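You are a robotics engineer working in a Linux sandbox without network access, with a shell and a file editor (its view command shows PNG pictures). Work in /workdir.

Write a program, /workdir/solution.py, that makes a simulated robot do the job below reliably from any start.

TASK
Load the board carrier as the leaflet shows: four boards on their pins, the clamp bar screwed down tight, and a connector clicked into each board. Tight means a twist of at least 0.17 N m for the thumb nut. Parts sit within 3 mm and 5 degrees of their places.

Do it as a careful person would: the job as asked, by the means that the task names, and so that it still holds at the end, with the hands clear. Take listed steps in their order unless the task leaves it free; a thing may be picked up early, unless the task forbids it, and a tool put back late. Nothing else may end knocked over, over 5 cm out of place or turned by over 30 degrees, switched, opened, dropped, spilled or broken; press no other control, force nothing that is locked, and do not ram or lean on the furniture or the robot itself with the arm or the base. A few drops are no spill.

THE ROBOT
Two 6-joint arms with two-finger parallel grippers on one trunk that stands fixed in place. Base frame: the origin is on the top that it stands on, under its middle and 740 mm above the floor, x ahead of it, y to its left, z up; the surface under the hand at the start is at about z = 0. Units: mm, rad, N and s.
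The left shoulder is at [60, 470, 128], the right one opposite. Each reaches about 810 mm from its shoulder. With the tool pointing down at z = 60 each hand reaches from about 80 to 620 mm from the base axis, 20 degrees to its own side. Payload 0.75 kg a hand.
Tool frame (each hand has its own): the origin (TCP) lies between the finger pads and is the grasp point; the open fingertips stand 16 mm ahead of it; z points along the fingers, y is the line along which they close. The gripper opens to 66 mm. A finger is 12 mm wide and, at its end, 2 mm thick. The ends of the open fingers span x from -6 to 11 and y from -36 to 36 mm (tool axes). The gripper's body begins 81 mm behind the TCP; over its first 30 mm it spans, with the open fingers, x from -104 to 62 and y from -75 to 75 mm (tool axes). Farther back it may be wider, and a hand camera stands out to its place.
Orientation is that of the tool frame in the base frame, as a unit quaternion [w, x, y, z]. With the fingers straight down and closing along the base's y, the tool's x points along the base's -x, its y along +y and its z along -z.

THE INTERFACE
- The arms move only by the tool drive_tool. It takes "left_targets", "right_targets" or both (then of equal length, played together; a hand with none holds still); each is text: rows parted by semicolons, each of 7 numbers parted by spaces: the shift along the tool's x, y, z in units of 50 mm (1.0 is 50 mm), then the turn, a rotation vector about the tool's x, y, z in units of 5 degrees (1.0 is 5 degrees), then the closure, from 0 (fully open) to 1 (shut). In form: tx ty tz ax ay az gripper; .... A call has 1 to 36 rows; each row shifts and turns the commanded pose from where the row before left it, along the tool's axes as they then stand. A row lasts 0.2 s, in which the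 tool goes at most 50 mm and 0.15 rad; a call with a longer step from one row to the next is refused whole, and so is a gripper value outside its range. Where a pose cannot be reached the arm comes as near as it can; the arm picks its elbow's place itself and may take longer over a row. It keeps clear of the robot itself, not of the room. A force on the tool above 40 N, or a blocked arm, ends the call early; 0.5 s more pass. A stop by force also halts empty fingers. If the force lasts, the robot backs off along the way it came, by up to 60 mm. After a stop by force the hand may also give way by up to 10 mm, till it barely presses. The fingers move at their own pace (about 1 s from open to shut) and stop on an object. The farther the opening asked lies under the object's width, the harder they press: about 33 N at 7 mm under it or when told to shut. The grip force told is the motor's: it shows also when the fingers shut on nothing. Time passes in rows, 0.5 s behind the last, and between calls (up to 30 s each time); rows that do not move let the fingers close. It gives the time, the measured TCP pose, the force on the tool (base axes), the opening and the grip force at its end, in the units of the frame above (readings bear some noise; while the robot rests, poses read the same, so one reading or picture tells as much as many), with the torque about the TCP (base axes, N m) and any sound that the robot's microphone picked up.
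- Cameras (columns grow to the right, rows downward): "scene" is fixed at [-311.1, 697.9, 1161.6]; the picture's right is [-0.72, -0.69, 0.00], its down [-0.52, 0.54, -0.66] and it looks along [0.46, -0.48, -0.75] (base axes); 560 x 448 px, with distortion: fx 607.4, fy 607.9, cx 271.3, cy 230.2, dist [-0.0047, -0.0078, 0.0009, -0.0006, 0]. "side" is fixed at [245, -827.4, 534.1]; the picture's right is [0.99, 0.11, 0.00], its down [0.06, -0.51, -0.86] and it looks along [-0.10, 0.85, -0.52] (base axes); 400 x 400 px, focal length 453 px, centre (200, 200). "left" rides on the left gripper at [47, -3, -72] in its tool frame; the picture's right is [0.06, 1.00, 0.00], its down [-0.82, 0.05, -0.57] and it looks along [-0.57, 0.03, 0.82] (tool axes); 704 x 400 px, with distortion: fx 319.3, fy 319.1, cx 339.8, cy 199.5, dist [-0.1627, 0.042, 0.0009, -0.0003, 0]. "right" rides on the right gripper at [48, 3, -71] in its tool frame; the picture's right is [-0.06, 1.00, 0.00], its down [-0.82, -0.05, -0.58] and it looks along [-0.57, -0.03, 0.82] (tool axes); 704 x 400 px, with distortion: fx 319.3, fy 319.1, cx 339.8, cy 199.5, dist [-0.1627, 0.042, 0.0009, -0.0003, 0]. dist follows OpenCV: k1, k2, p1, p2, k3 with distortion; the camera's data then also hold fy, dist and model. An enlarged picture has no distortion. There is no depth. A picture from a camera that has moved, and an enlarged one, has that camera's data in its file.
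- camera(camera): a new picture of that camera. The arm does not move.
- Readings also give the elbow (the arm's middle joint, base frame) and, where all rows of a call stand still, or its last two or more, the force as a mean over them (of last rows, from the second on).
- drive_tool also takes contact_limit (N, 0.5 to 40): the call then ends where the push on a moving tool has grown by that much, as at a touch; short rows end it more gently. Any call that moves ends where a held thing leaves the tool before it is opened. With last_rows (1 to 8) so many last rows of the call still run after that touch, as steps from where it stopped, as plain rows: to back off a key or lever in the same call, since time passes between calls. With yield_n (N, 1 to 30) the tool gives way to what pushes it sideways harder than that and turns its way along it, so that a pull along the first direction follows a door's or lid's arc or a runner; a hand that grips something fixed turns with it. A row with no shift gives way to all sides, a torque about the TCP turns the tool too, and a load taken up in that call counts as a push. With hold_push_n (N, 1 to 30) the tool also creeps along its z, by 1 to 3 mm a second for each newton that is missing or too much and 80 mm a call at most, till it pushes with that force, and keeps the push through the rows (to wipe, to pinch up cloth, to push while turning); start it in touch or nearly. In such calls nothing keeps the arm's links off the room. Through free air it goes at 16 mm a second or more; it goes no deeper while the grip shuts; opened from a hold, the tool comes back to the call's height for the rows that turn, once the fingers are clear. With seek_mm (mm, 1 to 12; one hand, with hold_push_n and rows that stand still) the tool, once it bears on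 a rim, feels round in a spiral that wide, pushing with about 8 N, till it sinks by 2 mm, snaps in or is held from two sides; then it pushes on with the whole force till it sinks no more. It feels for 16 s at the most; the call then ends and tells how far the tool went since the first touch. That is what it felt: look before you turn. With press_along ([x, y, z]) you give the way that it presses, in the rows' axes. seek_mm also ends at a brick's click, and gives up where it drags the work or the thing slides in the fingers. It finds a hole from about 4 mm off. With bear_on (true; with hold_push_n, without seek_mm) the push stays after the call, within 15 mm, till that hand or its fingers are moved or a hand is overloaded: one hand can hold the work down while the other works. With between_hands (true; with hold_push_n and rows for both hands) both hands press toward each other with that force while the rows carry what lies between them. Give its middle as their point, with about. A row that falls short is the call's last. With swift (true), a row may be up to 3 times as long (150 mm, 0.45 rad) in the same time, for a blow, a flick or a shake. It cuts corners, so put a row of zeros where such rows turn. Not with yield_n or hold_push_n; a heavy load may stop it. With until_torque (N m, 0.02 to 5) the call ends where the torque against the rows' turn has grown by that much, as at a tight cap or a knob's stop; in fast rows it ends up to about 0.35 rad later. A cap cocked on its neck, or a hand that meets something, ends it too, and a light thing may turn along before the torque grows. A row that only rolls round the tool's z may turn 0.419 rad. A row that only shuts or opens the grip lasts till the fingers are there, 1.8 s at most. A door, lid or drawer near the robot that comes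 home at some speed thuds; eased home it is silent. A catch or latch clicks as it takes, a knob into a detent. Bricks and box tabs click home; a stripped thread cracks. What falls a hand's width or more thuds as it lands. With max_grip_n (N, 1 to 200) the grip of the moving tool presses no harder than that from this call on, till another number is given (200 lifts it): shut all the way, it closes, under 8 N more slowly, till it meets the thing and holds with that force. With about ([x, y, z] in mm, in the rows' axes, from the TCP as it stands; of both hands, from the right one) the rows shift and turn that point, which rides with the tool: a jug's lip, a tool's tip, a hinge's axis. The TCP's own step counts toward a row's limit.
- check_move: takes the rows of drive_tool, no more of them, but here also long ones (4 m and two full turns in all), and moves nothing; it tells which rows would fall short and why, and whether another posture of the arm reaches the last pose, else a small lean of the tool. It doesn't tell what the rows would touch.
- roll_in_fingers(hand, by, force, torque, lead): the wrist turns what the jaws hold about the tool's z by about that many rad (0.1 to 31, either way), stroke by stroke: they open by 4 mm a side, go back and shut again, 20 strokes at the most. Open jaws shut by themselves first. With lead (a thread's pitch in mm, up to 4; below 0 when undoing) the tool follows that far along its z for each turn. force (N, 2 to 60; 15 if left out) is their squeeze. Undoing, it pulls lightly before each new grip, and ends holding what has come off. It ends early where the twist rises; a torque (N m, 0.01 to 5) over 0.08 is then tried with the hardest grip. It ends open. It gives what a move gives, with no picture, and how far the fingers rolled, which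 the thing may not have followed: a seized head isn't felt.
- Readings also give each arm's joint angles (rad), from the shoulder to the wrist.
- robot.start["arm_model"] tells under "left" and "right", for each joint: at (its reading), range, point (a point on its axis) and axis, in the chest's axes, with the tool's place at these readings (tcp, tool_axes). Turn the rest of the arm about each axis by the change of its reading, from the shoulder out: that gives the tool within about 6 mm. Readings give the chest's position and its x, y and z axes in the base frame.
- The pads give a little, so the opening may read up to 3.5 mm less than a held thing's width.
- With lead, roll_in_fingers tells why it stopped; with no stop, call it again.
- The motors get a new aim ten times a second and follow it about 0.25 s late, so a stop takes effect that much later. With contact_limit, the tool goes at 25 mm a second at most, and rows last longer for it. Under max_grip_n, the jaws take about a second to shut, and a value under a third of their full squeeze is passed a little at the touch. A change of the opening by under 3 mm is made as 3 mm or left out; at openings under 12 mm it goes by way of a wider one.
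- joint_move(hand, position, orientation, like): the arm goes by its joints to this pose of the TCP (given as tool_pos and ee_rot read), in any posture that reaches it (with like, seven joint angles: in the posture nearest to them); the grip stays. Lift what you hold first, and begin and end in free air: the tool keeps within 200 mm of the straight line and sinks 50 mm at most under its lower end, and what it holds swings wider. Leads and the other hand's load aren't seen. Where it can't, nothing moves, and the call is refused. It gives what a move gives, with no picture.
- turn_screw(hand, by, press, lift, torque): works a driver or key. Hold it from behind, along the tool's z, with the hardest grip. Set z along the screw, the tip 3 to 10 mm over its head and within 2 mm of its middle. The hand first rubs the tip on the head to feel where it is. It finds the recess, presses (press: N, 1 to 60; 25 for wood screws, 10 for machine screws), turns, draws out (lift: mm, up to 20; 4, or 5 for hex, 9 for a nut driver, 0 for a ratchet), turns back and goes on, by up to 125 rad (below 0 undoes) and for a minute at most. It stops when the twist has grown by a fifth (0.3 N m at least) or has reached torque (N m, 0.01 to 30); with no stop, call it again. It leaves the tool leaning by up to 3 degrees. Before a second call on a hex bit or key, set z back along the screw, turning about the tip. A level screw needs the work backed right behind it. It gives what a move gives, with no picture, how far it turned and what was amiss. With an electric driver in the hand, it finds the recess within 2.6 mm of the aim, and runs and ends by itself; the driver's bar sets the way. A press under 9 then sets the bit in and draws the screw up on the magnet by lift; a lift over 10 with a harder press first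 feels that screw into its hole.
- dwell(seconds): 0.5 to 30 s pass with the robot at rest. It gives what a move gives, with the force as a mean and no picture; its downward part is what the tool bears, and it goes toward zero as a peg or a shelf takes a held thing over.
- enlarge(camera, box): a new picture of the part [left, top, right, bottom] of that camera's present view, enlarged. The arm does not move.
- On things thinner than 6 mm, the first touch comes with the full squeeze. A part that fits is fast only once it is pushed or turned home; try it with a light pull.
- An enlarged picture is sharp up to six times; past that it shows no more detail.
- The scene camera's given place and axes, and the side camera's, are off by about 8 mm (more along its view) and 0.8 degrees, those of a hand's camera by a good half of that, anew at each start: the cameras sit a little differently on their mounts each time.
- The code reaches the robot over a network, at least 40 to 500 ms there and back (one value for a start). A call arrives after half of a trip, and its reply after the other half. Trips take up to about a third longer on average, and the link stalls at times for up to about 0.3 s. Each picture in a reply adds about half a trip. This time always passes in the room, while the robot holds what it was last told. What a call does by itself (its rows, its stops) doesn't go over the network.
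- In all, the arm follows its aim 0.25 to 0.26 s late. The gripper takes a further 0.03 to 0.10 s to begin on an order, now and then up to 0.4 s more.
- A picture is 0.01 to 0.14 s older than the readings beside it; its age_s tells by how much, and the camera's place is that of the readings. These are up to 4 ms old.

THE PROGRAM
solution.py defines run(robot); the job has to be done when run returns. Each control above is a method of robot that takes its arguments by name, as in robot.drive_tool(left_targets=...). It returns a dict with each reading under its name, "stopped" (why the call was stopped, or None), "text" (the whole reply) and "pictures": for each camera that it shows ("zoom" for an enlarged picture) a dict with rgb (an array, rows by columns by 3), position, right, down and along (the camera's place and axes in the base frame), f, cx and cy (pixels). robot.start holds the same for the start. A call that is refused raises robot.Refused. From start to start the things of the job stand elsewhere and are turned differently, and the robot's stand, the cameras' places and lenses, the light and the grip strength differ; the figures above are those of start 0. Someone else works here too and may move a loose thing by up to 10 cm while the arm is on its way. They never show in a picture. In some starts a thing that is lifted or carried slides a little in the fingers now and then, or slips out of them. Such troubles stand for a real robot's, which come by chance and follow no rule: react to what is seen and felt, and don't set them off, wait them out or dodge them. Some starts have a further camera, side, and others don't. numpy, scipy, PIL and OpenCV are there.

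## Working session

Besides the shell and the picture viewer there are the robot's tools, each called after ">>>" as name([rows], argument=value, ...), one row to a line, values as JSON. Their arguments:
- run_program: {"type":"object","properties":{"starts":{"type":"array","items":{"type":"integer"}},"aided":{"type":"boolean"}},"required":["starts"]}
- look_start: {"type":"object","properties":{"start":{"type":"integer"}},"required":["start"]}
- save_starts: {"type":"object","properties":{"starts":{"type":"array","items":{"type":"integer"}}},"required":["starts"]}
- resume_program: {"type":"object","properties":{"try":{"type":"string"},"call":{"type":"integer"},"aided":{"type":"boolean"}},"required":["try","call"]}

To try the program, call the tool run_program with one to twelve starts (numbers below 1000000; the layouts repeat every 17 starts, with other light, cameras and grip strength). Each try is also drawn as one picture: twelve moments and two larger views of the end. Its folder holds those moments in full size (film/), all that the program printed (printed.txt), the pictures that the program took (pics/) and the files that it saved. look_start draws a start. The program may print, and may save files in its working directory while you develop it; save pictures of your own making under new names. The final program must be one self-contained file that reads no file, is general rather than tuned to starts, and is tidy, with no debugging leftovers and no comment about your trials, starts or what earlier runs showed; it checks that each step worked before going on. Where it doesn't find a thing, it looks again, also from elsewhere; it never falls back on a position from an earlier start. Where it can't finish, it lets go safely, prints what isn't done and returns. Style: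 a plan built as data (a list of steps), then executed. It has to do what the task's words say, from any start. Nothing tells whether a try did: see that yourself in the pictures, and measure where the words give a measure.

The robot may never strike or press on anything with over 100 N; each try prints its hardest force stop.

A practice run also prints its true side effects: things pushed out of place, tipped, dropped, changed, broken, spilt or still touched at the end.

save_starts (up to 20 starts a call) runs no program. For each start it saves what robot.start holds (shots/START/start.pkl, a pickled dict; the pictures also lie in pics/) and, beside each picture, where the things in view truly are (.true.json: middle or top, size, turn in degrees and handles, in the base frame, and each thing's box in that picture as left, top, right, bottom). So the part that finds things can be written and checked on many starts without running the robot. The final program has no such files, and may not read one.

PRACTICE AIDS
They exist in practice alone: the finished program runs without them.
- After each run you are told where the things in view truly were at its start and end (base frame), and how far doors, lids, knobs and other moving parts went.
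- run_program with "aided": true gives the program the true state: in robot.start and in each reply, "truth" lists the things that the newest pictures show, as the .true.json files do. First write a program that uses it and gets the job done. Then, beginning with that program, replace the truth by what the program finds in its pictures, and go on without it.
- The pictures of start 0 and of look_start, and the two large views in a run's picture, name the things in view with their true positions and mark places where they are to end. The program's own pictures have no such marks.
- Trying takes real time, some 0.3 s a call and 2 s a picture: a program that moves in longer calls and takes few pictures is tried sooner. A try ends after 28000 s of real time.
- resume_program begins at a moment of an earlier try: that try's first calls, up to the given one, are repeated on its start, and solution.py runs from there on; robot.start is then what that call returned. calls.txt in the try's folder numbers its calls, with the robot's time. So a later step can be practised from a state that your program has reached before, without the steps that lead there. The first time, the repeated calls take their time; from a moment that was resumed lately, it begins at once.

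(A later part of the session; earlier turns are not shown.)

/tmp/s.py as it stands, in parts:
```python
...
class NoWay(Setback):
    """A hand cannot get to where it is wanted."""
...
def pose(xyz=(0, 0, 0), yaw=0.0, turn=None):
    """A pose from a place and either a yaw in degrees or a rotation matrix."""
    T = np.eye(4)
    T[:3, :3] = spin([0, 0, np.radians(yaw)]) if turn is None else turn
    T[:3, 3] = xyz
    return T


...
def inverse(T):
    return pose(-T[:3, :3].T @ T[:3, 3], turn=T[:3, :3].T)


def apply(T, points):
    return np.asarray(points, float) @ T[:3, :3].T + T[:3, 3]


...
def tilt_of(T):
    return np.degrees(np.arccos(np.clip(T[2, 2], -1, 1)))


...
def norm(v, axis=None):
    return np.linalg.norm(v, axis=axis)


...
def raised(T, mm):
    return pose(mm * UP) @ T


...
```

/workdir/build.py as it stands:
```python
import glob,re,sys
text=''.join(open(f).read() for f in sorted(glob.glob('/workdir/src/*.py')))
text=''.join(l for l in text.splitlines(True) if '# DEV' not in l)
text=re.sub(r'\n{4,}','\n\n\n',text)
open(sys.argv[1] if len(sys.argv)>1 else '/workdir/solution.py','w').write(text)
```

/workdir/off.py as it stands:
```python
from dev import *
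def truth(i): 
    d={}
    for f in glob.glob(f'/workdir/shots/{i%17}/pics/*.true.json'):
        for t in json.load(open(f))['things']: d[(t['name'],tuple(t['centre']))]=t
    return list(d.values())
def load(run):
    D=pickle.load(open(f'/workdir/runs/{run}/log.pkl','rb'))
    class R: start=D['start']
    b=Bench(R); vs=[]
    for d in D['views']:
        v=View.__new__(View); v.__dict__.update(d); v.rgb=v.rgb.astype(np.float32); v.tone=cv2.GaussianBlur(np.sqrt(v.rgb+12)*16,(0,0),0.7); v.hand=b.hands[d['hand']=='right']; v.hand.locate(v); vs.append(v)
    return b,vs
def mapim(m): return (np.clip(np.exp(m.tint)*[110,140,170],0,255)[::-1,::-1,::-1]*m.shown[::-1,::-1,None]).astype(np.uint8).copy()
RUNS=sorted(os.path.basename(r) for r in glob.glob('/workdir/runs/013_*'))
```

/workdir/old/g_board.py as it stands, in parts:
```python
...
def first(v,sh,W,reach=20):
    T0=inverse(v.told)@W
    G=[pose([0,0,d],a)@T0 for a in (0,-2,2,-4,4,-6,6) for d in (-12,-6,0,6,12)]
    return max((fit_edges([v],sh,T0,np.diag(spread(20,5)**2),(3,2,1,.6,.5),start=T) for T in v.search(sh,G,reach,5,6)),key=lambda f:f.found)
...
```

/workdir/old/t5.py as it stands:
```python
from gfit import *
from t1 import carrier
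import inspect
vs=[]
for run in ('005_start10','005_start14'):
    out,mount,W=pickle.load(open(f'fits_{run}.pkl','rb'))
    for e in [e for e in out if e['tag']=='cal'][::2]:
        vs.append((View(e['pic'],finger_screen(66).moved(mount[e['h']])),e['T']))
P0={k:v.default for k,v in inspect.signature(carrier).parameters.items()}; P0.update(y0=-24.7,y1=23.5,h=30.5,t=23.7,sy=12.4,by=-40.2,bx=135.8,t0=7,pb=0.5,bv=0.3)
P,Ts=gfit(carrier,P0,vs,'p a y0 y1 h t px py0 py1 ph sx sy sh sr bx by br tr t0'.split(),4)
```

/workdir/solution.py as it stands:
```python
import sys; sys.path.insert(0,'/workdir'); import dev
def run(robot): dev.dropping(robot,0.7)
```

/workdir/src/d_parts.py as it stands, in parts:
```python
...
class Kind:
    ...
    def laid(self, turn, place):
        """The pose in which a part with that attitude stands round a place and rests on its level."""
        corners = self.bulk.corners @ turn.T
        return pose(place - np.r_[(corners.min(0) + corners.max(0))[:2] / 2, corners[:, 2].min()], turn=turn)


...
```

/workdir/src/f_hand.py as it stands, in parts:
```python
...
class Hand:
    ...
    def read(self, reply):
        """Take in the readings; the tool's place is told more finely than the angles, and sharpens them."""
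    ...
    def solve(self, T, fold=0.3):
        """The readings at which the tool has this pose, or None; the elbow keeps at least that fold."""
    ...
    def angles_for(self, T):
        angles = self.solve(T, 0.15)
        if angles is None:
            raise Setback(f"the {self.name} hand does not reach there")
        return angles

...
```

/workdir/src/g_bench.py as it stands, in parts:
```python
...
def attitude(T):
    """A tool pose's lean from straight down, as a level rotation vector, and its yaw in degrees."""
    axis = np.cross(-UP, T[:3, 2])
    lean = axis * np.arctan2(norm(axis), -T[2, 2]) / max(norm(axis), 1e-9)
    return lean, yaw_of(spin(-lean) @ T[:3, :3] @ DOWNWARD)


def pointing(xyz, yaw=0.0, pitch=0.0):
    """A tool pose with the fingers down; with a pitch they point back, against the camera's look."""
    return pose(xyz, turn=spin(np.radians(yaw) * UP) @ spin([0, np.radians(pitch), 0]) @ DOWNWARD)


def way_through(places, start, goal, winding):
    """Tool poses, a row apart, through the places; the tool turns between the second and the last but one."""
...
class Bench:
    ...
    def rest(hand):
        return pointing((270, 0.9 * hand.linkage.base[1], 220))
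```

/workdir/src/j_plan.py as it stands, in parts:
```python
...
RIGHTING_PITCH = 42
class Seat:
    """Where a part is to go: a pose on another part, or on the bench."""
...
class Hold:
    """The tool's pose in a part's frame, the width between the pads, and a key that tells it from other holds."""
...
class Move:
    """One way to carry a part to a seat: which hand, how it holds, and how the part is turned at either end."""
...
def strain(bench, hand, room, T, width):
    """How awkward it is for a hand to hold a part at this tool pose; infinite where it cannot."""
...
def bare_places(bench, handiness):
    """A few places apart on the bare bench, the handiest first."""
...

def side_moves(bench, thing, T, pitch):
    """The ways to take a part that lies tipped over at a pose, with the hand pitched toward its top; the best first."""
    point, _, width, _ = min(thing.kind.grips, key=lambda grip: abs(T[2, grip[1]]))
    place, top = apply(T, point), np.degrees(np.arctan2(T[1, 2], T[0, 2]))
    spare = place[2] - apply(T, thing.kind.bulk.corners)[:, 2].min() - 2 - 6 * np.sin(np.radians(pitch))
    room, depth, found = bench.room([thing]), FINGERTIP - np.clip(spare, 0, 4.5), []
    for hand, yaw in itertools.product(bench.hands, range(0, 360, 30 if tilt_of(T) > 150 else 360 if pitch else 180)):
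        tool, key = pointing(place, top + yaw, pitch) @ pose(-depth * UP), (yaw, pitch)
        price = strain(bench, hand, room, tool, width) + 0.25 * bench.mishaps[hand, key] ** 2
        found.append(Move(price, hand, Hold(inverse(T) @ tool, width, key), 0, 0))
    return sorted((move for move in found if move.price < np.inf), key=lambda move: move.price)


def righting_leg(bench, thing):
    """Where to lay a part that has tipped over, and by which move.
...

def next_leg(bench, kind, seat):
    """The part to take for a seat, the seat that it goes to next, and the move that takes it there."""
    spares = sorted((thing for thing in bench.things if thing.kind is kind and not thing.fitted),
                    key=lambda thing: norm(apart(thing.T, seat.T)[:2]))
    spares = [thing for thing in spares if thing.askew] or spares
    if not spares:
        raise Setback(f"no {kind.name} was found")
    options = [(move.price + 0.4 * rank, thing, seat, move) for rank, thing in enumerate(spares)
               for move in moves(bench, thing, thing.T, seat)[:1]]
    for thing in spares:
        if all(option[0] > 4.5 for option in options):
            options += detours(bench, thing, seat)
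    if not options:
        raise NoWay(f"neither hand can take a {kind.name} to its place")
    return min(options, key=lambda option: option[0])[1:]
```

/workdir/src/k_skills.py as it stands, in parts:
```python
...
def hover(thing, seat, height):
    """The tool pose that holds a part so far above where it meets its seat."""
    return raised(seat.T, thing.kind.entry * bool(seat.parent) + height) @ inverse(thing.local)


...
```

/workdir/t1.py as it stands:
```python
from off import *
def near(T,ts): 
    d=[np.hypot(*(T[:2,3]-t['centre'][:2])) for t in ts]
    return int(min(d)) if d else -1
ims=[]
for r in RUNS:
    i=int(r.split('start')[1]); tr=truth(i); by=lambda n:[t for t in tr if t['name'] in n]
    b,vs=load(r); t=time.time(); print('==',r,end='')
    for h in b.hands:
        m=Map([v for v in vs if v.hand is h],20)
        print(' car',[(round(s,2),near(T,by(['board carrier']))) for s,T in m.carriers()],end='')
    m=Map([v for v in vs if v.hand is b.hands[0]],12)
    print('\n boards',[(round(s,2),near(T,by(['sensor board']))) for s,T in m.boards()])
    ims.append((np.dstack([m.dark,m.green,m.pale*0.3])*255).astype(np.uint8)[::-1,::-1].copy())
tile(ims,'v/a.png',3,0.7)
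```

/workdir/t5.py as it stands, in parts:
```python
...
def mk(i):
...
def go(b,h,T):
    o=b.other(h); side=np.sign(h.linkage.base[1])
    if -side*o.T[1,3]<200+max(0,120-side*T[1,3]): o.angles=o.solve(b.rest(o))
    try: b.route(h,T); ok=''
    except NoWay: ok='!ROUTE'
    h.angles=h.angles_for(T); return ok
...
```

```bash
cd /workdir && nproc && free -g | head -2 && (for g in "0 1 2 3" "4 5 6 7" "8 9 10 11" "12 13 14 15 16"; do python3 t5.py $g > /tmp/t5_${g// /_}.txt 2>&1 & done; wait; cat /tmp/t5_*.txt | cut -c1-260)
```

```text
2
               total        used        free      shared  buff/cache   available
Mem:               3           0           3           0           0           3
0 boa:r54/24/3.5 boa:l44/0/1.6 boa:l44/0/0.3 boa:l54/0/0.6 bar:r16/0/0.0 nut:r24/0/0.0:l24/0/0.0 [l5.2] nut:r24/0/0.0 [r5.2] con:r24/0/1.1 con:r24/0/0.3 con:r24/0/0.5 con:r24/-12/1.1 11
1 boa:l54/-12/3.0 boa:l44/0/0.6 boa:l44/0/0.3 boa:l54/0/0.6 bar:r16/0/0.4 nut:l24/0/0.0 [l5.2] nut:r24/0/0.0 [r5.2] con:r24/0/1.0 con:r24/0/0.5 con:r24/0/0.5 con:r24/24/3.8 8
2 boa:l54/24/3.4 boa:l44/0/0.9 boa:l44/0/0.3 boa:l54/0/0.6 bar:r16/12/0.7 nut:r24/12/0.7:l24/0/0.0 [l5.2] nut:r24/0/0.0 [r5.2] con:r24/12/1.1 con:r24/0/0.3 con:r24/0/0.9 con:r24/24/3.5 11
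3 boa:l54/24/2.8 boa:l44/0/1.0 boa:l44/0/0.3 boa:l54/0/0.6 bar:r16/12/0.9 nut:r24/0/0.0 [r5.2] nut:l24/0/0.0 [l5.2] con:r24/0/1.0 con:r24/0/0.3 con:r24/0/0.3 con:r12/24/2.6:l24/-12/1.1 12
12 boa:l54/-12/2.7 boa:l44/0/0.5 boa:l44/0/0.3 boa:l54/0/0.6 bar:r16/-12/0.7 nut:r24/0/0.0:l24/0/0.0 [l5.2] nut:r24/12/0.6:r24/0/0.0 [r5.2] con:r24/0/1.0 con:r24/0/0.3 con:r24/0/0.3 con:l24/12/0.9:l24/0/1.0 17
13 boa:l54/24/2.9 boa:l44/0/1.4 boa:l44/0/0.3 boa:l54/0/0.6 bar:r16/-24/2.4 nut:r24/0/0.0 [r5.2] nut:r24/0/0.0:l24/0/0.0 [l5.2] con:r24/12/1.1 con:r24/0/0.3 con:r24/-12/1.2 con:r24/12/1.1:l24/0/1.0 14
14 boa:l54/24/4.4 boa:l44/0/1.7 boa:l44/0/0.3 boa:l54/0/0.6 bar:r16/0/0.3 nut:l24/0/0.1 [l5.2] nut:r24/0/0.0 [r5.2] con:r24/0/1.0 con:r24/0/0.3 con:r24/0/0.3 con:r24/36/2.1:r24/-12/1.1 13
15 boa:l54/12/2.6 boa:l44/0/0.4 boa:l44/0/0.3 boa:l54/0/0.7 bar:l16/0/0.0 nut:r24/0/0.0 [r5.2] nut:r24/0/0.0 [l2.8] con:r24/12/1.1 con:r24/0/0.5 con:r24/0/0.5 con:r24/0/1.1 4
16 boa:r54/24/4.8 boa:l54/0/0.9:r54/0/1.1 boa:l54/-12/2.9 boa:l54/0/0.9 bar:r16/0/0.0 nut:r24/0/0.0 [r5.2] nut:r24/0/0.0 [r5.2] con:r24/12/1.1 con:r24/0/0.3 con:r24/0/0.3 con:r24/12/1.1 7
4 boa:l54/0/1.6 boa:l44/0/0.3 boa:l44/0/0.3 boa:l54/0/0.6 bar:l16/0/0.3 nut:r24/12/0.6:l24/0/0.0 [l5.2] nut:r24/0/0.0 [r5.2] con:r24/0/1.0 con:r24/0/0.5 con:r24/0/0.7 con:r24/0/0.3:l24/0/1.0 15
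5 boa:l54/0/0.9 boa:l44/0/0.3 boa:l44/0/0.3 boa:l54/0/0.8 bar:l16/0/0.2 nut:r24/0/0.0 [r5.2] nut:r24/0/0.0:l24/0/0.0 [l5.2] con:l24/0/1.1 con:r24/0/0.5 con:r24/0/0.5 con:r12/0/0.0:l24/0/1.0 14
6 boa:l54/-12/2.9 boa:l44/0/0.5 boa:l44/0/0.3 boa:l54/0/0.8 bar:r16/0/0.0 nut:r24/0/0.0 [r5.2] nut:r24/0/1.0 [l5.2] con:r24/0/1.0 con:r24/0/0.3 con:r24/0/0.5 con:r24/0/1.3 8
7 boa:l54/0/0.6 boa:l44/0/0.3 boa:l44/0/0.3 boa:l54/0/0.6 bar:l16/0/0.0 nut:r24/0/0.0:l24/0/0.0 [l5.2] nut:r24/0/0.0 [r5.2] con:r24/0/1.0 con:r24/0/0.4 con:r24/0/1.5 con:r24/24/2.1:l24/0/1.0 10
8 boa:r54/24/3.5 boa:l54/-12/2.7:r54/0/0.9 boa:l54/24/4.5 boa:l44/12/3.1 bar:r16/0/0.0 nut:r24/0/0.0 [r4.0] nut:r24/0/0.0 [r2.8] con:r24/0/1.0 con:r24/0/0.3 con:r24/0/0.3 con:r24/12/1.1 12
9 boa:r54/0/0.8 boa:r54/0/0.8 boa:r44/0/0.8 boa:r44/0/1.7 bar:r16/0/0.0 nut:r24/0/0.0 [r5.2] nut:r24/36/1.8:r24/0/0.0 [r5.2] con:r24/12/1.2 con:r24/12/1.1 con:r24/0/0.5 con:r24/0/1.8 10
10 boa:l54/24/3.7 boa:l44/0/1.0 boa:l44/0/0.3 boa:l54/0/0.6 bar:r16/0/0.3 nut:l24/0/1.2 [l5.2] nut:r24/0/0.0 [r5.2] con:r24/0/1.0 con:r24/0/0.3 con:r24/0/0.3 con:r24/0/3.6 8
11 boa:l54/-12/2.8 boa:l44/0/0.5 boa:l44/0/0.3 boa:l54/0/0.6 bar:r16/0/0.1 nut:r24/12/0.6:l24/0/0.0 [l5.2] nut:r24/0/0.0 [r5.2] con:r24/0/1.0 con:r24/0/0.3 con:r24/0/0.5 con:r24/36/3.8 12
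```

```bash
cd /workdir && python3 build.py && python3 -c "import ast;ast.parse(open('solution.py').read())" && wc solution.py && grep -n "DEV\|tell(\|ck(" solution.py | grep -v "block(\|pick(\|stock(\|back(" | head
```

```text
  2127  12826 101485 solution.py
114:    return np.vstack([ring(x, y, z, radius, sides) for z, radius in levels])
144:        self.rows = np.vstack(rows)
148:        return np.vstack(self.solids)
161:        shape.rows = np.vstack([self.rows, other.rows])
196:        self.points = np.vstack([shape.rows[:, :3], shape.corners])
246:        bent = np.stack([x * s + 2 * p1 * x * y + p2 * (r + 2 * x * x),
332:            slope = np.vstack([slope, centre - self.eye if normal is None else normal])
363:            slope = np.stack([((view.project(points + 0.1 * T[:3, k]) - pixels) * normals).sum(1) * 10
371:        data = np.vstack(parts)
427:        shape.rows = np.vstack([shape.rows] + [edge_rows(c[a], c[b], facing, facing, 1.0)
```

>>> run_program(starts=[68,70,71])

```text
start 68: the program ran to its end; ended at 1184 s after 698 calls; force stops 0; side effects: none; picture: runs/041_start68/film.png
truly, at the start (base frame, mm): board carrier middle [252.0, -47.0, 31.0], turned -91.0 degrees; sensor board middle [112.0, 235.0, 17.0], turned -64.0 degrees; sensor board middle [142.0, 168.0, 17.0], turned -69.0 degrees; sensor board middle [189.0, 269.0, 17.0], turned -67.0 degrees; sensor board middle [219.0, 201.0, 17.0], turned -63.0 degrees; clamp bar middle [355.0, -33.0, 17.0], turned -90.0 degrees; sensor connector middle [262.0, -397.0, 19.0], turned -13.0 degrees; sensor connector middle [364.0, -237.0, 19.0], turned -39.0 degrees; sensor connector middle [352.0, -292.0, 19.0], turned -164.0 degrees; sensor connector middle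 [371.0, -330.0, 19.0], turned 92.0 degrees; thumb nut middle [194.0, -232.0, 7.0], turned -72.0 degrees; thumb nut middle [201.0, -294.0, 7.0], turned 35.0 degrees; bar rest middle [355.0, -33.0, 6.0], turned -90.0 degrees; carrier leaflet middle [508.0, -74.0, 133.0], turned -88.0 degrees; board rest middle [166.0, 218.0, 6.0], turned -66.0 degrees
truly, at the end (base frame, mm): board carrier middle [249.0, -46.0, 31.0], turned -90.0 degrees; sensor board middle [249.0, -16.0, 37.0], turned -90.0 degrees; sensor board middle [250.0, -135.0, 37.0], turned -89.0 degrees; sensor board middle [249.0, 44.0, 37.0], turned -90.0 degrees; sensor board middle [249.0, -76.0, 37.0], turned -90.0 degrees; clamp bar middle [262.0, -46.0, 47.0], turned -90.0 degrees; sensor connector middle [234.0, -76.0, 53.0], turned -90.0 degrees; sensor connector middle [234.0, 44.0, 53.0], turned -91.0 degrees; sensor connector middle [235.0, -136.0, 53.0], turned -89.0 degrees; sensor connector middle [234.0, -16.0, 53.0], turned -90.0 degrees; thumb nut middle [260.0, 86.0, 59.0], turned -98.0 degrees; thumb nut middle [262.0, -178.0, 59.0], turned 171.0 degrees; red scrap tray middle [265.0, 410.0, 15.0], turned -90.0 degrees; scorched sensor plug middle [364.0, 580.0, 19.0], turned -84.0 degrees; board rest middle [166.0, 218.0, 6.0], turned -66.0 degrees; sensor unit leaflet middle [553.0, 610.0, 133.0], turned -90.0 degrees
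done: cameras checked
done: carrier and parts found
done: board 4 on its pins
done: board 3 on its pins
done: board 2 on its pins
done: board 1 on its pins
done: clamp bar on the studs
done: thumb nut 1 on its stud
done: thumb nut 1 run down
done: thumb nut 2 on its stud
done: thumb nut 2 run down
done: thumb nut 2 tight
done: thumb nut 1 tight
done: connector clicked into board 4
done: connector clicked into board 3
done: connector clicked into board 2
done: connector clicked into board 1
done: hands clear

start 70: the program ran to its end; ended at 1317 s after 737 calls; force stops 0; side effects: none; picture: runs/041_start70/film.png
truly, at the start (base frame, mm): board carrier middle [323.0, -3.0, 31.0], turned -88.0 degrees; sensor board middle [317.0, 314.0, 17.0], turned -80.0 degrees; sensor board middle [327.0, 240.0, 17.0], turned -85.0 degrees; sensor board middle [400.0, 325.0, 17.0], turned -83.0 degrees; sensor board middle [410.0, 252.0, 17.0], turned -79.0 degrees; clamp bar middle [420.0, -20.0, 17.0], turned -90.0 degrees; sensor connector middle [409.0, -214.0, 19.0], turned 150.0 degrees; sensor connector middle [137.0, -61.0, 19.0], turned 16.0 degrees; sensor connector middle [358.0, -291.0, 19.0], turned -84.0 degrees; sensor connector middle [188.0, -106.0, 19.0], turned 136.0 degrees; thumb nut middle [478.0, -299.0, 7.0], turned 3.0 degrees; thumb nut middle [481.0, -62.0, 7.0], turned -142.0 degrees; bar rest middle [420.0, -20.0, 6.0], turned -90.0 degrees; board rest middle [364.0, 283.0, 6.0], turned -82.0 degrees; carrier leaflet middle [616.0, 75.0, 133.0], turned -91.0 degrees; red scrap tray middle [315.0, 460.0, 15.0], turned -90.0 degrees
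truly, at the end (base frame, mm): board carrier middle [321.0, -4.0, 31.0], turned -88.0 degrees; sensor board middle [320.0, 26.0, 37.0], turned -88.0 degrees; sensor board middle [325.0, -93.0, 37.0], turned -88.0 degrees; sensor board middle [319.0, 87.0, 37.0], turned -88.0 degrees; sensor board middle [323.0, -33.0, 37.0], turned -88.0 degrees; clamp bar middle [334.0, -3.0, 47.0], turned -88.0 degrees; sensor connector middle [305.0, 26.0, 53.0], turned -88.0 degrees; sensor connector middle [308.0, -34.0, 53.0], turned -88.0 degrees; sensor connector middle [304.0, 86.0, 53.0], turned -88.0 degrees; sensor connector middle [310.0, -94.0, 53.0], turned -88.0 degrees; thumb nut middle [338.0, -135.0, 59.0], turned 119.0 degrees; thumb nut middle [329.0, 129.0, 59.0], turned 15.0 degrees; red scrap tray middle [315.0, 460.0, 15.0], turned -90.0 degrees; board rest middle [364.0, 283.0, 6.0], turned -82.0 degrees; scorched sensor plug middle [414.0, 630.0, 19.0], turned -84.0 degrees; sensor unit leaflet middle [603.0, 660.0, 133.0], turned -90.0 degrees
done: cameras checked
done: carrier and parts found
done: board 4 on its pins
done: board 3 on its pins
done: board 2 on its pins
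done: board 1 on its pins
done: clamp bar on the studs
done: thumb nut 1 on its stud
done: thumb nut 1 run down
done: thumb nut 2 on its stud
done: thumb nut 2 run down
done: thumb nut 2 tight
done: thumb nut 1 tight
done: connector clicked into board 4
done: connector clicked into board 3
done: connector clicked into board 2
done: connector clicked into board 1
done: hands clear

start 71: the program ran to its end; ended at 1331 s after 705 calls; force stops 0; side effects: none; picture: runs/041_start71/film.png
truly, at the start (base frame, mm): board carrier middle [245.0, -33.0, 31.0], turned 79.0 degrees; sensor board middle [203.0, 278.0, 17.0], turned -66.0 degrees; sensor board middle [231.0, 209.0, 17.0], turned -71.0 degrees; sensor board middle [281.0, 309.0, 17.0], turned -69.0 degrees; sensor board middle [309.0, 241.0, 17.0], turned -65.0 degrees; clamp bar middle [423.0, -2.0, 17.0], turned -90.0 degrees; sensor connector middle [272.0, -241.0, 19.0], turned -125.0 degrees; sensor connector middle [126.0, -260.0, 19.0], turned -7.0 degrees; sensor connector middle [473.0, 7.0, 19.0], turned -138.0 degrees; sensor connector middle [135.0, -305.0, 19.0], turned -62.0 degrees; thumb nut middle [369.0, 37.0, 7.0], turned -28.0 degrees; thumb nut middle [335.0, -284.0, 7.0], turned 60.0 degrees; bar rest middle [423.0, -2.0, 6.0], turned -90.0 degrees; carrier leaflet middle [609.0, 16.0, 133.0], turned -88.0 degrees; board rest middle [256.0, 259.0, 6.0], turned -68.0 degrees
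truly, at the end (base frame, mm): board carrier middle [244.0, -33.0, 31.0], turned 78.0 degrees; sensor board middle [250.0, -4.0, 37.0], turned 79.0 degrees; sensor board middle [239.0, -62.0, 37.0], turned 79.0 degrees; sensor board middle [262.0, 55.0, 37.0], turned 79.0 degrees; sensor board middle [226.0, -121.0, 37.0], turned 78.0 degrees; clamp bar middle [232.0, -31.0, 47.0], turned 78.0 degrees; sensor connector middle [241.0, -124.0, 53.0], turned 78.0 degrees; sensor connector middle [254.0, -65.0, 53.0], turned 78.0 degrees; sensor connector middle [277.0, 52.0, 53.0], turned 78.0 degrees; sensor connector middle [265.0, -7.0, 53.0], turned 79.0 degrees; thumb nut middle [259.0, 99.0, 59.0], turned 86.0 degrees; thumb nut middle [206.0, -160.0, 59.0], turned -162.0 degrees; red scrap tray middle [315.0, 460.0, 15.0], turned -90.0 degrees; board rest middle [256.0, 260.0, 6.0], turned -69.0 degrees; scorched sensor plug middle [414.0, 630.0, 19.0], turned -84.0 degrees; sensor unit leaflet middle [603.0, 660.0, 133.0], turned -90.0 degrees
done: cameras checked
done: carrier and parts found
done: board 1 on its pins
done: board 2 on its pins
done: board 3 on its pins
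done: board 4 on its pins
done: clamp bar on the studs
done: thumb nut 1 on its stud
done: thumb nut 1 run down
done: thumb nut 2 on its stud
done: thumb nut 2 run down
done: thumb nut 2 tight
done: thumb nut 1 tight
done: connector clicked into board 1
done: connector clicked into board 2
done: connector clicked into board 3
done: connector clicked into board 4
done: hands clear
```

```bash
cd /workdir && mkdir -p old/src_041 && cp src/*.py old/src_041/ && cp solution.py old/solution_041.py && ls runs/041_start68 && ls runs/041_start68/pics | wc -l && df -h /workdir | tail -1
```

```text
calls.txt
film
film.png
pics
printed.txt
solution.py
258
/dev/vda        252G   20G   62G  24% /
```

View /workdir/runs/041_start68/film.png

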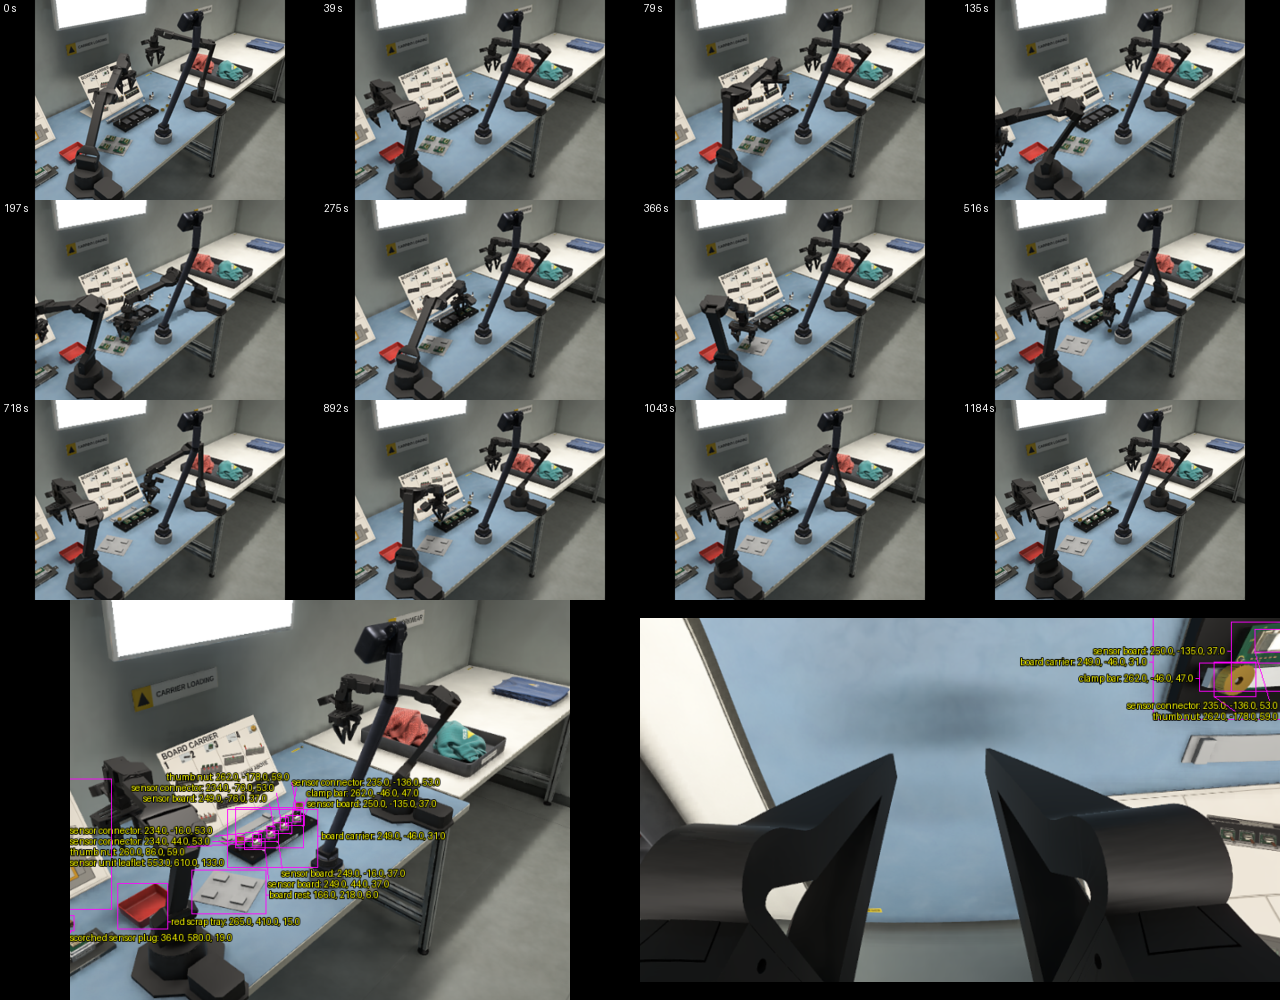

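```bash
cd /workdir && cat > t11.py <<'E'
from t5 import *
rng=np.random.default_rng(1)
for i in map(int,sys.argv[1:]):
    out=[]
    for kind in (CONNECTOR,NUT):
        for lie in kind.lies[1:]:
            b=mk(i); th=[t for t in b.things if t.kind is kind][rng.integers(2)]
            th.put(pose((*th.T[:2,3],0),rng.uniform(0,360))@lie); th.askew=True; s=f'{kind.name[:3]}{tilt_of(th.T):.0f}'; t=time.time()
            for _ in range(5):
                if not th.tipped: break
                try: st,m=righting_leg(b,th)
                except NoWay: s+=':!NOWAY'; break
                h=m.hand; h.opening=max(40,m.hold.width+16); g=th.T@m.hold.local
                s+=go(b,h,raised(g,45)); h.angles=h.angles_for(g); th.put(th.T,h); h.angles=h.angles_for(raised(g,35)); h.opening=m.hold.width
                try: s+=go(b,h,hover(th,st,25))
                except Setback: s+='!HOVER'
                g=st.T@inverse(th.local); th.put(st.T); h.angles=h.angles_for(raised(g,38))
                s+=f':{h.name[0]}{m.hold.width}/{m.hold.key[1]:.0f}/{m.price:.1f}>{tilt_of(th.T):.0f}'
            out.append(s+f'({time.time()-t:.0f}s)')
    print(i,' '.join(out),flush=True)
E
(python3 t11.py 0 2 5 > /tmp/a.txt 2>&1 & python3 t11.py 8 13 16 > /tmp/b.txt 2>&1; wait; cat /tmp/a.txt /tmp/b.txt)
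```

```text
0 con90:r24/0/0.0>90:r24/42/0.0>0(1s) con100:r24/42/0.5>10(0s) con92:r12/0/0.0>92:r12/0/0.0>92:r12/0/0.0>92:r12/0/0.0>92:r12/0/0.0>92(3s) con90:r12/0/0.0>90:r12/0/0.0>90:r12/0/0.0>90:r12/0/0.0>90:r12/0/0.0>90(3s) con118:r12/0/0.0>118:r12/42/0.0>28(1s) nut180:!NOWAY(1s) nut90:r24/0/0.0>90:r24/0/0.0>90:r24/0/0.0>90:r24/0/0.0>90:r24/0/0.0>90(3s) nut39:r24/20/0.0>0(0s)
2 con90:r24/0/0.0>90:r24/42/0.0>0(1s) con100:r24/0/0.0>100:r24/42/0.0>10(1s) con92:r12/0/0.0>92:r12/0/0.0>92:r12/0/0.0>92:r12/0/0.0>92:r12/0/0.0>92(3s) con90:r12/0/0.0>90:r12/0/0.0>90:r12/0/0.0>90:r12/0/0.0>90:r12/0/0.0>90(3s) con118!ROUTE:r12/42/1.2>28(0s) nut180:!NOWAY(1s) nut90:r24/0/0.0>90:r24/0/0.0>90:r24/0/0.0>90:r24/0/0.0>90:r24/0/0.0>90(2s) nut39:r24/20/0.0>0(0s)
5 con90:r24/0/0.0>90:r24/42/0.0>0(1s) con100:r24/0/0.0>100:r24/42/0.0>10(1s) con92:r12/0/0.0>92:r12/0/0.0>92:r12/0/0.0>92:r12/0/0.0>92:r12/0/0.0>92(3s) con90:r12/0/0.0>90:r12/0/0.0>90:r12/0/0.0>90:r12/0/0.0>90:r12/0/0.0>90(2s) con118:r12/0/0.0>118:r12/42/0.0>28(1s) nut180:!NOWAY(1s) nut90:r24/0/0.0>90:r24/0/0.0>90:r24/0/0.0>90:r24/0/0.0>90:r24/0/0.0>90(2s) nut39:r24/20/0.0>0(0s)
8 con90:!NOWAY(0s) con100:r24/0/0.0>100:r24/42/0.0>10(1s) con92:r12/0/0.0>92:r12/0/0.0>92:r12/0/0.0>92:r12/0/0.0>92:r12/0/0.0>92(3s) con90:r12/0/0.0>90:r12/0/0.0>90:r12/0/0.0>90:r12/0/0.0>90:r12/0/0.0>90(3s) con118:!NOWAY(0s) nut180:!NOWAY(1s) nut90:r24/0/0.0>90:r24/0/0.0>90:r24/0/0.0>90:r24/0/0.0>90:r24/0/0.0>90(2s) nut39:r24/20/0.6>0(0s)
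13 con90:r24/0/1.0>90:r24/42/0.0>0(1s) con100:!NOWAY(0s) con92:r12/0/0.0>92:r12/0/0.0>92:r12/0/0.0>92:r12/0/0.0>92:r12/0/0.0>92(2s) con90:r12/0/0.0>90:r12/0/0.0>90:r12/0/0.0>90:r12/0/0.0>90:r12/0/0.0>90(2s) con118:r12/0/0.0>118:r12/42/0.0>28(1s) nut180:!NOWAY(1s) nut90:r24/0/0.0>90:r24/0/0.0>90:r24/0/0.0>90:r24/0/0.0>90:r24/0/0.0>90(3s) nut39:r24/20/0.0>0(0s)
16 con90!ROUTE:r24/42/0.0>0(0s) con100:r24/0/0.0>100:r24/42/0.0>10(1s) con92:r12/0/0.0>92:r12/0/0.0>92:r12/0/0.0>92:r12/0/0.0>92:r12/0/0.0>92(3s) con90:r12/0/0.0>90:r12/0/0.0>90:r12/0/0.0>90:r12/0/0.0>90:r12/0/0.0>90(3s) con118:!NOWAY(0s) nut180:!NOWAY(1s) nut90:r24/0/0.0>90:r24/0/0.0>90:r24/0/0.0>90:r24/0/0.0>90:r24/0/0.0>90(3s) nut39:r24/20/0.0>0(0s)
```

```bash
cd /workdir && cat > /tmp/e.py <<'E'
import re
s=open('src/j_plan.py').read()
a=s.index('def side_moves'); b=s.index('def next_leg')
new='''def side_moves(bench, thing, T, pitches, yaws=(0,)):
    """The ways to take a part that lies tipped over at a pose, with the hand pitched toward its top; the best first."""
    point, _, width, deepest = min(thing.kind.grips, key=lambda grip: abs(T[2, grip[1]]))
    place, top = apply(T, point), np.degrees(np.arctan2(T[1, 2], T[0, 2]))
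    room, found = bench.room([thing]), []
    yaws = range(0, 360, 30) if tilt_of(T) > 150 else yaws
    for hand, pitch, yaw, depth in itertools.product(bench.hands, pitches, yaws, np.arange(deepest, FINGERTIP + 1, 1.5)):
        tool, key = pointing(place, top + yaw, pitch) @ pose(-depth * UP), (yaw, pitch)
        price = 0.02 * abs(pitch) + 0.2 * (depth - deepest) + 0.25 * bench.mishaps[hand, key] ** 2
        found.append(Move(price + strain(bench, hand, room, tool, width), hand, Hold(inverse(T) @ tool, width, key), 0, 0))
    return sorted((move for move in found if move.price < np.inf), key=lambda move: move.price)


def righting_leg(bench, thing):
    """Where to lay a part that has tipped over, and by which move.

    The hand takes it pitched one way and lays it down pitched the other way, up to a quarter turn nearer to upright.
    Where it has no room for that, it first takes the part as it lies to a place where it has.
    """
    room, tilt = bench.room([thing]), tilt_of(thing.T)
    places = bare_places(bench, lambda place: norm(place - thing.T[:3, 3]))
    steep = [min(RIGHTING_PITCH, tilt / 2)]
    for turn, ways in ((min(tilt, 90), (steep,)), (0, ((0, 18, -18, 36, -36), (0, 180)))):
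        for move in side_moves(bench, thing, thing.T, *ways):
            options = []
            for (rank, place), yaw in itertools.product(enumerate(places), range(0, 360, 30)):
                tool = pointing(place, yaw, move.hold.key[1] - turn)
                T = thing.kind.laid((tool @ inverse(move.hold.local))[:3, :3], place)
                price = 0.1 * rank + strain(bench, move.hand, room, T @ move.hold.local, move.hold.width)
                options.append((price, T))
            for price, T in sorted(options, key=lambda option: option[0]):
                if price < 3 and (tilt_of(T) < TIPPED or any(after.price < 3 for after in side_moves(bench, thing, T, steep))):
                    return Seat(None, T), move
    raise NoWay(f"neither hand can set the {thing.kind.name} upright")


'''
open('src/j_plan.py','w').write(s[:a]+new+s[b:])
E
python3 /tmp/e.py; sed -i 's|{m.hold.key\[1\]:.0f}/|{m.hold.key[1]:.0f}/d{norm(m.hold.local[:3,3]-kind.grips[0][0]):.1f}/|' t11.py; (python3 t11.py 0 2 5 > /tmp/a.txt 2>&1 & python3 t11.py 8 13 16 > /tmp/b.txt 2>&1; wait; cat /tmp/a.txt /tmp/b.txt)
```

```text
0 con90:r24/0/d11.5/0.0>90:r24/42/d16.0/1.7>0(0s) con100:r24/42/d13.0/1.7>10(0s) con92:r12/0/d11.5/0.0>92:r12/42/d13.0/1.2>2(1s) con90:r12/0/d11.5/0.0>90:r12/42/d13.0/1.2>0(1s) con118:r12/0/d11.5/0.0>118:r12/42/d11.5/0.8>28(0s) nut180:r24/42/d16.5/2.0>90:r24/42/d15.0/1.7>0(1s) nut90:r24/42/d15.0/1.7>0(0s) nut39:r24/20/d12.0/0.7>0(0s)
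2 con90:r24/0/d11.5/0.0>90:r24/42/d16.0/2.6>0(0s) con100:r24/0/d11.5/0.0>100:r24/42/d13.0/1.2>10(0s) con92:r12/0/d11.5/0.0>92:r12/42/d13.0/1.2>2(0s) con90:r12/0/d11.5/0.0>90:r12/42/d14.5/1.9>0(0s) con118!ROUTE:r12/42/d11.5/2.1>28(0s) nut180:r24/42/d16.5/2.0>90:r24/42/d15.0/1.7>0(1s) nut90:r24/0/d10.5/0.0>90:r24/42/d15.0/1.7>0(0s) nut39:r24/20/d12.0/0.7>0(0s)
5 con90:r24/0/d11.5/0.0>90:l24/42/d16.0/2.7>0(0s) con100:r24/0/d11.5/0.0>100:r24/42/d14.5/2.6>10(0s) con92:r12/0/d11.5/0.0>92:r12/42/d13.0/1.4>2(1s) con90:r12/0/d11.5/0.0>90:r12/42/d13.0/2.3>0(0s) con118:r12/0/d11.5/0.0>118:r12/42/d11.5/0.8>28(0s) nut180:r24/42/d16.5/2.0>90:r24/42/d15.0/1.7>0(0s) nut90:r24/42/d15.0/2.0>0(0s) nut39:r24/20/d12.0/0.7>0(0s)
8 con90:r24/18/d14.5/1.0>90:r24/42/d16.0/1.7>0(1s) con100:r24/0/d11.5/0.0>100:r24/42/d13.0/1.2>10(1s) con92:r12/42/d13.0/1.1>2(0s) con90:r12/0/d11.5/0.0>90:r12/42/d13.0/1.7>0(1s) con118:r12/18/d11.5/0.4>118:r12/42/d16.0/2.7>28(1s) nut180:r24/0/d12.0/0.3>180:r24/42/d16.5/2.2>90:r24/42/d15.0/1.7>0(5s) nut90:r24/42/d16.5/3.1>0(0s) nut39:r24/20/d12.0/1.3>0(0s)
13 con90:r24/0/d11.5/1.0>90:r24/42/d16.0/1.7>0(1s) con100:r24/18/d11.5/0.4>100:r24/42/d13.0/1.1>10(0s) con92:r12/0/d11.5/0.0>92:r12/42/d13.0/1.1>2(0s) con90:r12/42/d13.0/1.1>0(0s) con118:r12/0/d11.5/0.0>118:r12/42/d11.5/1.0>28(1s) nut180:r24/42/d16.5/2.0>90:r24/42/d15.0/1.7>0(1s) nut90:r24/0/d10.5/0.0>90:r24/42/d15.0/1.7>0(0s) nut39:r24/20/d12.0/0.7>0(0s)
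16 con90!ROUTE:r24/42/d16.0/1.7>0(0s) con100:r24/0/d11.5/0.0>100:r24/42/d13.0/1.2>10(0s) con92:r12/42/d13.0/1.1>2(0s) con90:r12/0/d11.5/0.0>90:r12/42/d13.0/1.2>0(1s) con118!ROUTE:r12/18/d11.5/1.8>118:r12/42/d11.5/0.9>28(1s) nut180:r24/42/d16.5/2.0>90:r24/42/d15.0/1.7>0(1s) nut90:r24/0/d10.5/0.0>90:r24/42/d15.0/1.7>0(1s) nut39:r24/20/d12.0/0.7>0(0s)
```

```bash
cd /workdir && cat > t12.py <<'E'
from t5 import *
rng=np.random.default_rng(1)
for i in map(int,sys.argv[1:]):
    for kind in (CONNECTOR,NUT):
        for lie in kind.lies[1:]:
            b=mk(i); th=[t for t in b.things if t.kind is kind][rng.integers(2)]
            th.put(pose((*th.T[:2,3],0),rng.uniform(0,360))@lie); th.askew=True
            st,m=righting_leg(b,th); h=m.hand; h.opening=max(40,m.hold.width+16); g=raised(th.T@m.hold.local,45); a0=h.angles
            if go(b,h,g):
                print(i,kind.name,g[:3,3],attitude(g),a0,h.angles)
                for w in (0,360,-360):
                  for z in (220,):
                    way=way_through([b.rest(h)[:3,3],b.rest(h)[:3,3],raised(g,z-g[2,3])[:3,3],g[:3,3]],b.rest(h),g,w)
                    print(w,[None if h.solve(T,.2) is None else round(h.solve(T,.2)[5],1) for T in way])
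                print([h.linkage.solve(T).round(1) for T in way[-12:]])
E
python3 t12.py 8 13 16 | cut -c1-700
```

```text
16 connector [ 362.68 -429.27   62.89] (array([ 0.12,  0.72, -0.  ]), np.float64(-9.07562132152789)) [ 0.22 -0.48  2.05  0.    1.56  0.22] [0.05 0.44 1.7  0.14 1.72 0.17]
0 [np.float64(0.2), np.float64(0.2), np.float64(0.2), np.float64(0.2), np.float64(0.2), np.float64(0.2), np.float64(0.2), np.float64(0.2), None, None, np.float64(0.2), np.float64(0.2), np.float64(0.2), np.float64(0.2), np.float64(0.2), np.float64(0.2), np.float64(0.2), np.float64(0.2)]
360 [np.float64(0.1), np.float64(0.0), np.float64(-0.1), np.float64(-0.2), np.float64(-0.2), np.float64(-0.3), np.float64(-0.4), np.float64(-0.5), np.float64(-0.6), np.float64(-0.7), np.float64(-0.8), np.float64(-0.9), np.float64(-1.0), np.float64(-1.1), np.float64(-1.2), np.float64(-1.3), np.float64(-1.4), np.float64(-1.5), np.float64(-1.5), np.float64(-1.6), np.float64(-1.7), np.float64(-1.8), np.float64(-1.9), np.float64(-2.0), np.float64(-2.1), np.float64(-2.2), np.float64(-2.3), np.float64(-2.4), np.float64(-2.5), np.float64(-2.5), np.float64(-2.6), np.float64(-2.7), np.float64(-2.8), np.float64(-2.9), None, None, None, None, np.float64(2.9), np.float64(2.8), np.float64(2.7), np.float64
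-360 [np.float64(0.3), np.float64(0.4), np.float64(0.5), np.float64(0.6), np.float64(0.6), np.float64(0.7), np.float64(0.8), np.float64(0.9), np.float64(1.0), np.float64(1.1), np.float64(1.2), np.float64(1.2), np.float64(1.3), np.float64(1.4), np.float64(1.5), np.float64(1.6), np.float64(1.7), np.float64(1.8), np.float64(1.8), np.float64(1.9), np.float64(2.0), np.float64(2.1), np.float64(2.2), np.float64(2.3), np.float64(2.4), np.float64(2.5), np.float64(2.5), np.float64(2.6), np.float64(2.7), np.float64(2.8), np.float64(2.9), None, None, None, None, np.float64(-3.0), np.float64(-2.9), np.float64(-2.8), np.float64(-2.7), np.float64(-2.6), np.float64(-2.5), np.float64(-2.4), np.float64(-2.3),
[array([0. , 0.2, 1.4, 0.2, 2.2, 0.1]), array([0. , 0.3, 1.4, 0.2, 2.2, 0.2]), array([0. , 0.3, 1.4, 0.2, 2.2, 0.2]), array([0. , 0.3, 1.5, 0.2, 2.1, 0.2]), array([0. , 0.3, 1.5, 0.2, 2.1, 0.2]), array([0. , 0.3, 1.5, 0.2, 2. , 0.2]), array([0. , 0.3, 1.6, 0.1, 2. , 0.2]), array([0. , 0.3, 1.6, 0.1, 1.9, 0.2]), array([0. , 0.4, 1.6, 0.1, 1.9, 0.2]), array([0. , 0.4, 1.7, 0.1, 1.8, 0.2]), array([0. , 0.4, 1.7, 0.1, 1.8, 0.2]), array([0. , 0.4, 1.7, 0.1, 1.7, 0.2])]
16 connector [ 443.91 -204.56   68.64] (array([ 0.21, -0.23,  0.  ]), np.float64(-138.28837951052267)) [ 0.22 -0.48  2.05  0.    1.56  0.22] [0.59 0.28 1.78 0.06 0.77 2.96]
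0 [np.float64(0.3), np.float64(0.4), np.float64(0.5), np.float64(0.7), np.float64(0.8), np.float64(0.9), np.float64(1.0), np.float64(1.1), np.float64(1.2), np.float64(1.3), np.float64(1.4), np.float64(1.5), np.float64(1.6), np.float64(1.7), np.float64(1.8), np.float64(1.9), np.float64(2.0), np.float64(2.0), np.float64(2.1), np.float64(2.2), np.float64(2.3), np.float64(2.4), np.float64(2.5), np.float64(2.6), np.float64(2.7), np.float64(2.8), np.float64(2.9), None, None, None, None, None, None, np.float64(3.0), np.float64(3.0), np.float64(3.0), np.float64(3.0)]
360 [np.float64(0.1), np.float64(0.1), np.float64(-0.0), np.float64(-0.1), np.float64(-0.2), np.float64(-0.2), np.float64(-0.3), np.float64(-0.4), np.float64(-0.5), np.float64(-0.6), np.float64(-0.6), np.float64(-0.7), np.float64(-0.8), np.float64(-0.9), np.float64(-1.0), np.float64(-1.1), np.float64(-1.1), np.float64(-1.2), np.float64(-1.3), np.float64(-1.4), np.float64(-1.5), np.float64(-1.6), np.float64(-1.7), np.float64(-1.7), np.float64(-1.8), np.float64(-1.9), np.float64(-2.0), np.float64(-2.1), np.float64(-2.2), np.float64(-2.2), np.float64(-2.3), np.float64(-2.4), np.float64(-2.5), np.float64(-2.6), np.float64(-2.7), np.float64(-2.8), np.float64(-2.9), np.float64(-2.9), None, None, N
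-360 [np.float64(0.3), np.float64(0.4), np.float64(0.5), np.float64(0.6), np.float64(0.7), np.float64(0.8), np.float64(0.9), np.float64(1.0), np.float64(1.1), np.float64(1.2), np.float64(1.3), np.float64(1.4), np.float64(1.5), np.float64(1.6), np.float64(1.8), np.float64(1.9), np.float64(2.0), np.float64(2.1), np.float64(2.2), np.float64(2.3), np.float64(2.4), np.float64(2.5), np.float64(2.6), np.float64(2.7), np.float64(2.8), np.float64(2.9), np.float64(3.0), None, None, None, np.float64(-2.9), np.float64(-2.8), np.float64(-2.7), np.float64(-2.6), np.float64(-2.5), np.float64(-2.4), np.float64(-2.3), np.float64(-2.2), np.float64(-2.1), np.float64(-2.0), np.float64(-1.9), np.float64(-1.8), n
[array([0.6, 0.1, 1.5, 0. , 1.2, 2.8]), array([0.6, 0.1, 1.4, 0. , 1.2, 2.9]), array([0.6, 0.2, 1.4, 0. , 1.2, 3. ]), array([0.6, 0.2, 1.5, 0. , 1.2, 3. ]), array([0.6, 0.2, 1.5, 0. , 1.1, 3. ]), array([0.6, 0.2, 1.6, 0. , 1.1, 3. ]), array([0.6, 0.2, 1.6, 0.1, 1. , 3. ]), array([0.6, 0.2, 1.7, 0.1, 1. , 3. ]), array([0.6, 0.2, 1.7, 0.1, 0.9, 3. ]), array([0.6, 0.2, 1.7, 0.1, 0.9, 3. ]), array([0.6, 0.3, 1.8, 0.1, 0.8, 3. ]), array([0.6, 0.3, 1.8, 0.1, 0.8, 3. ])]
```

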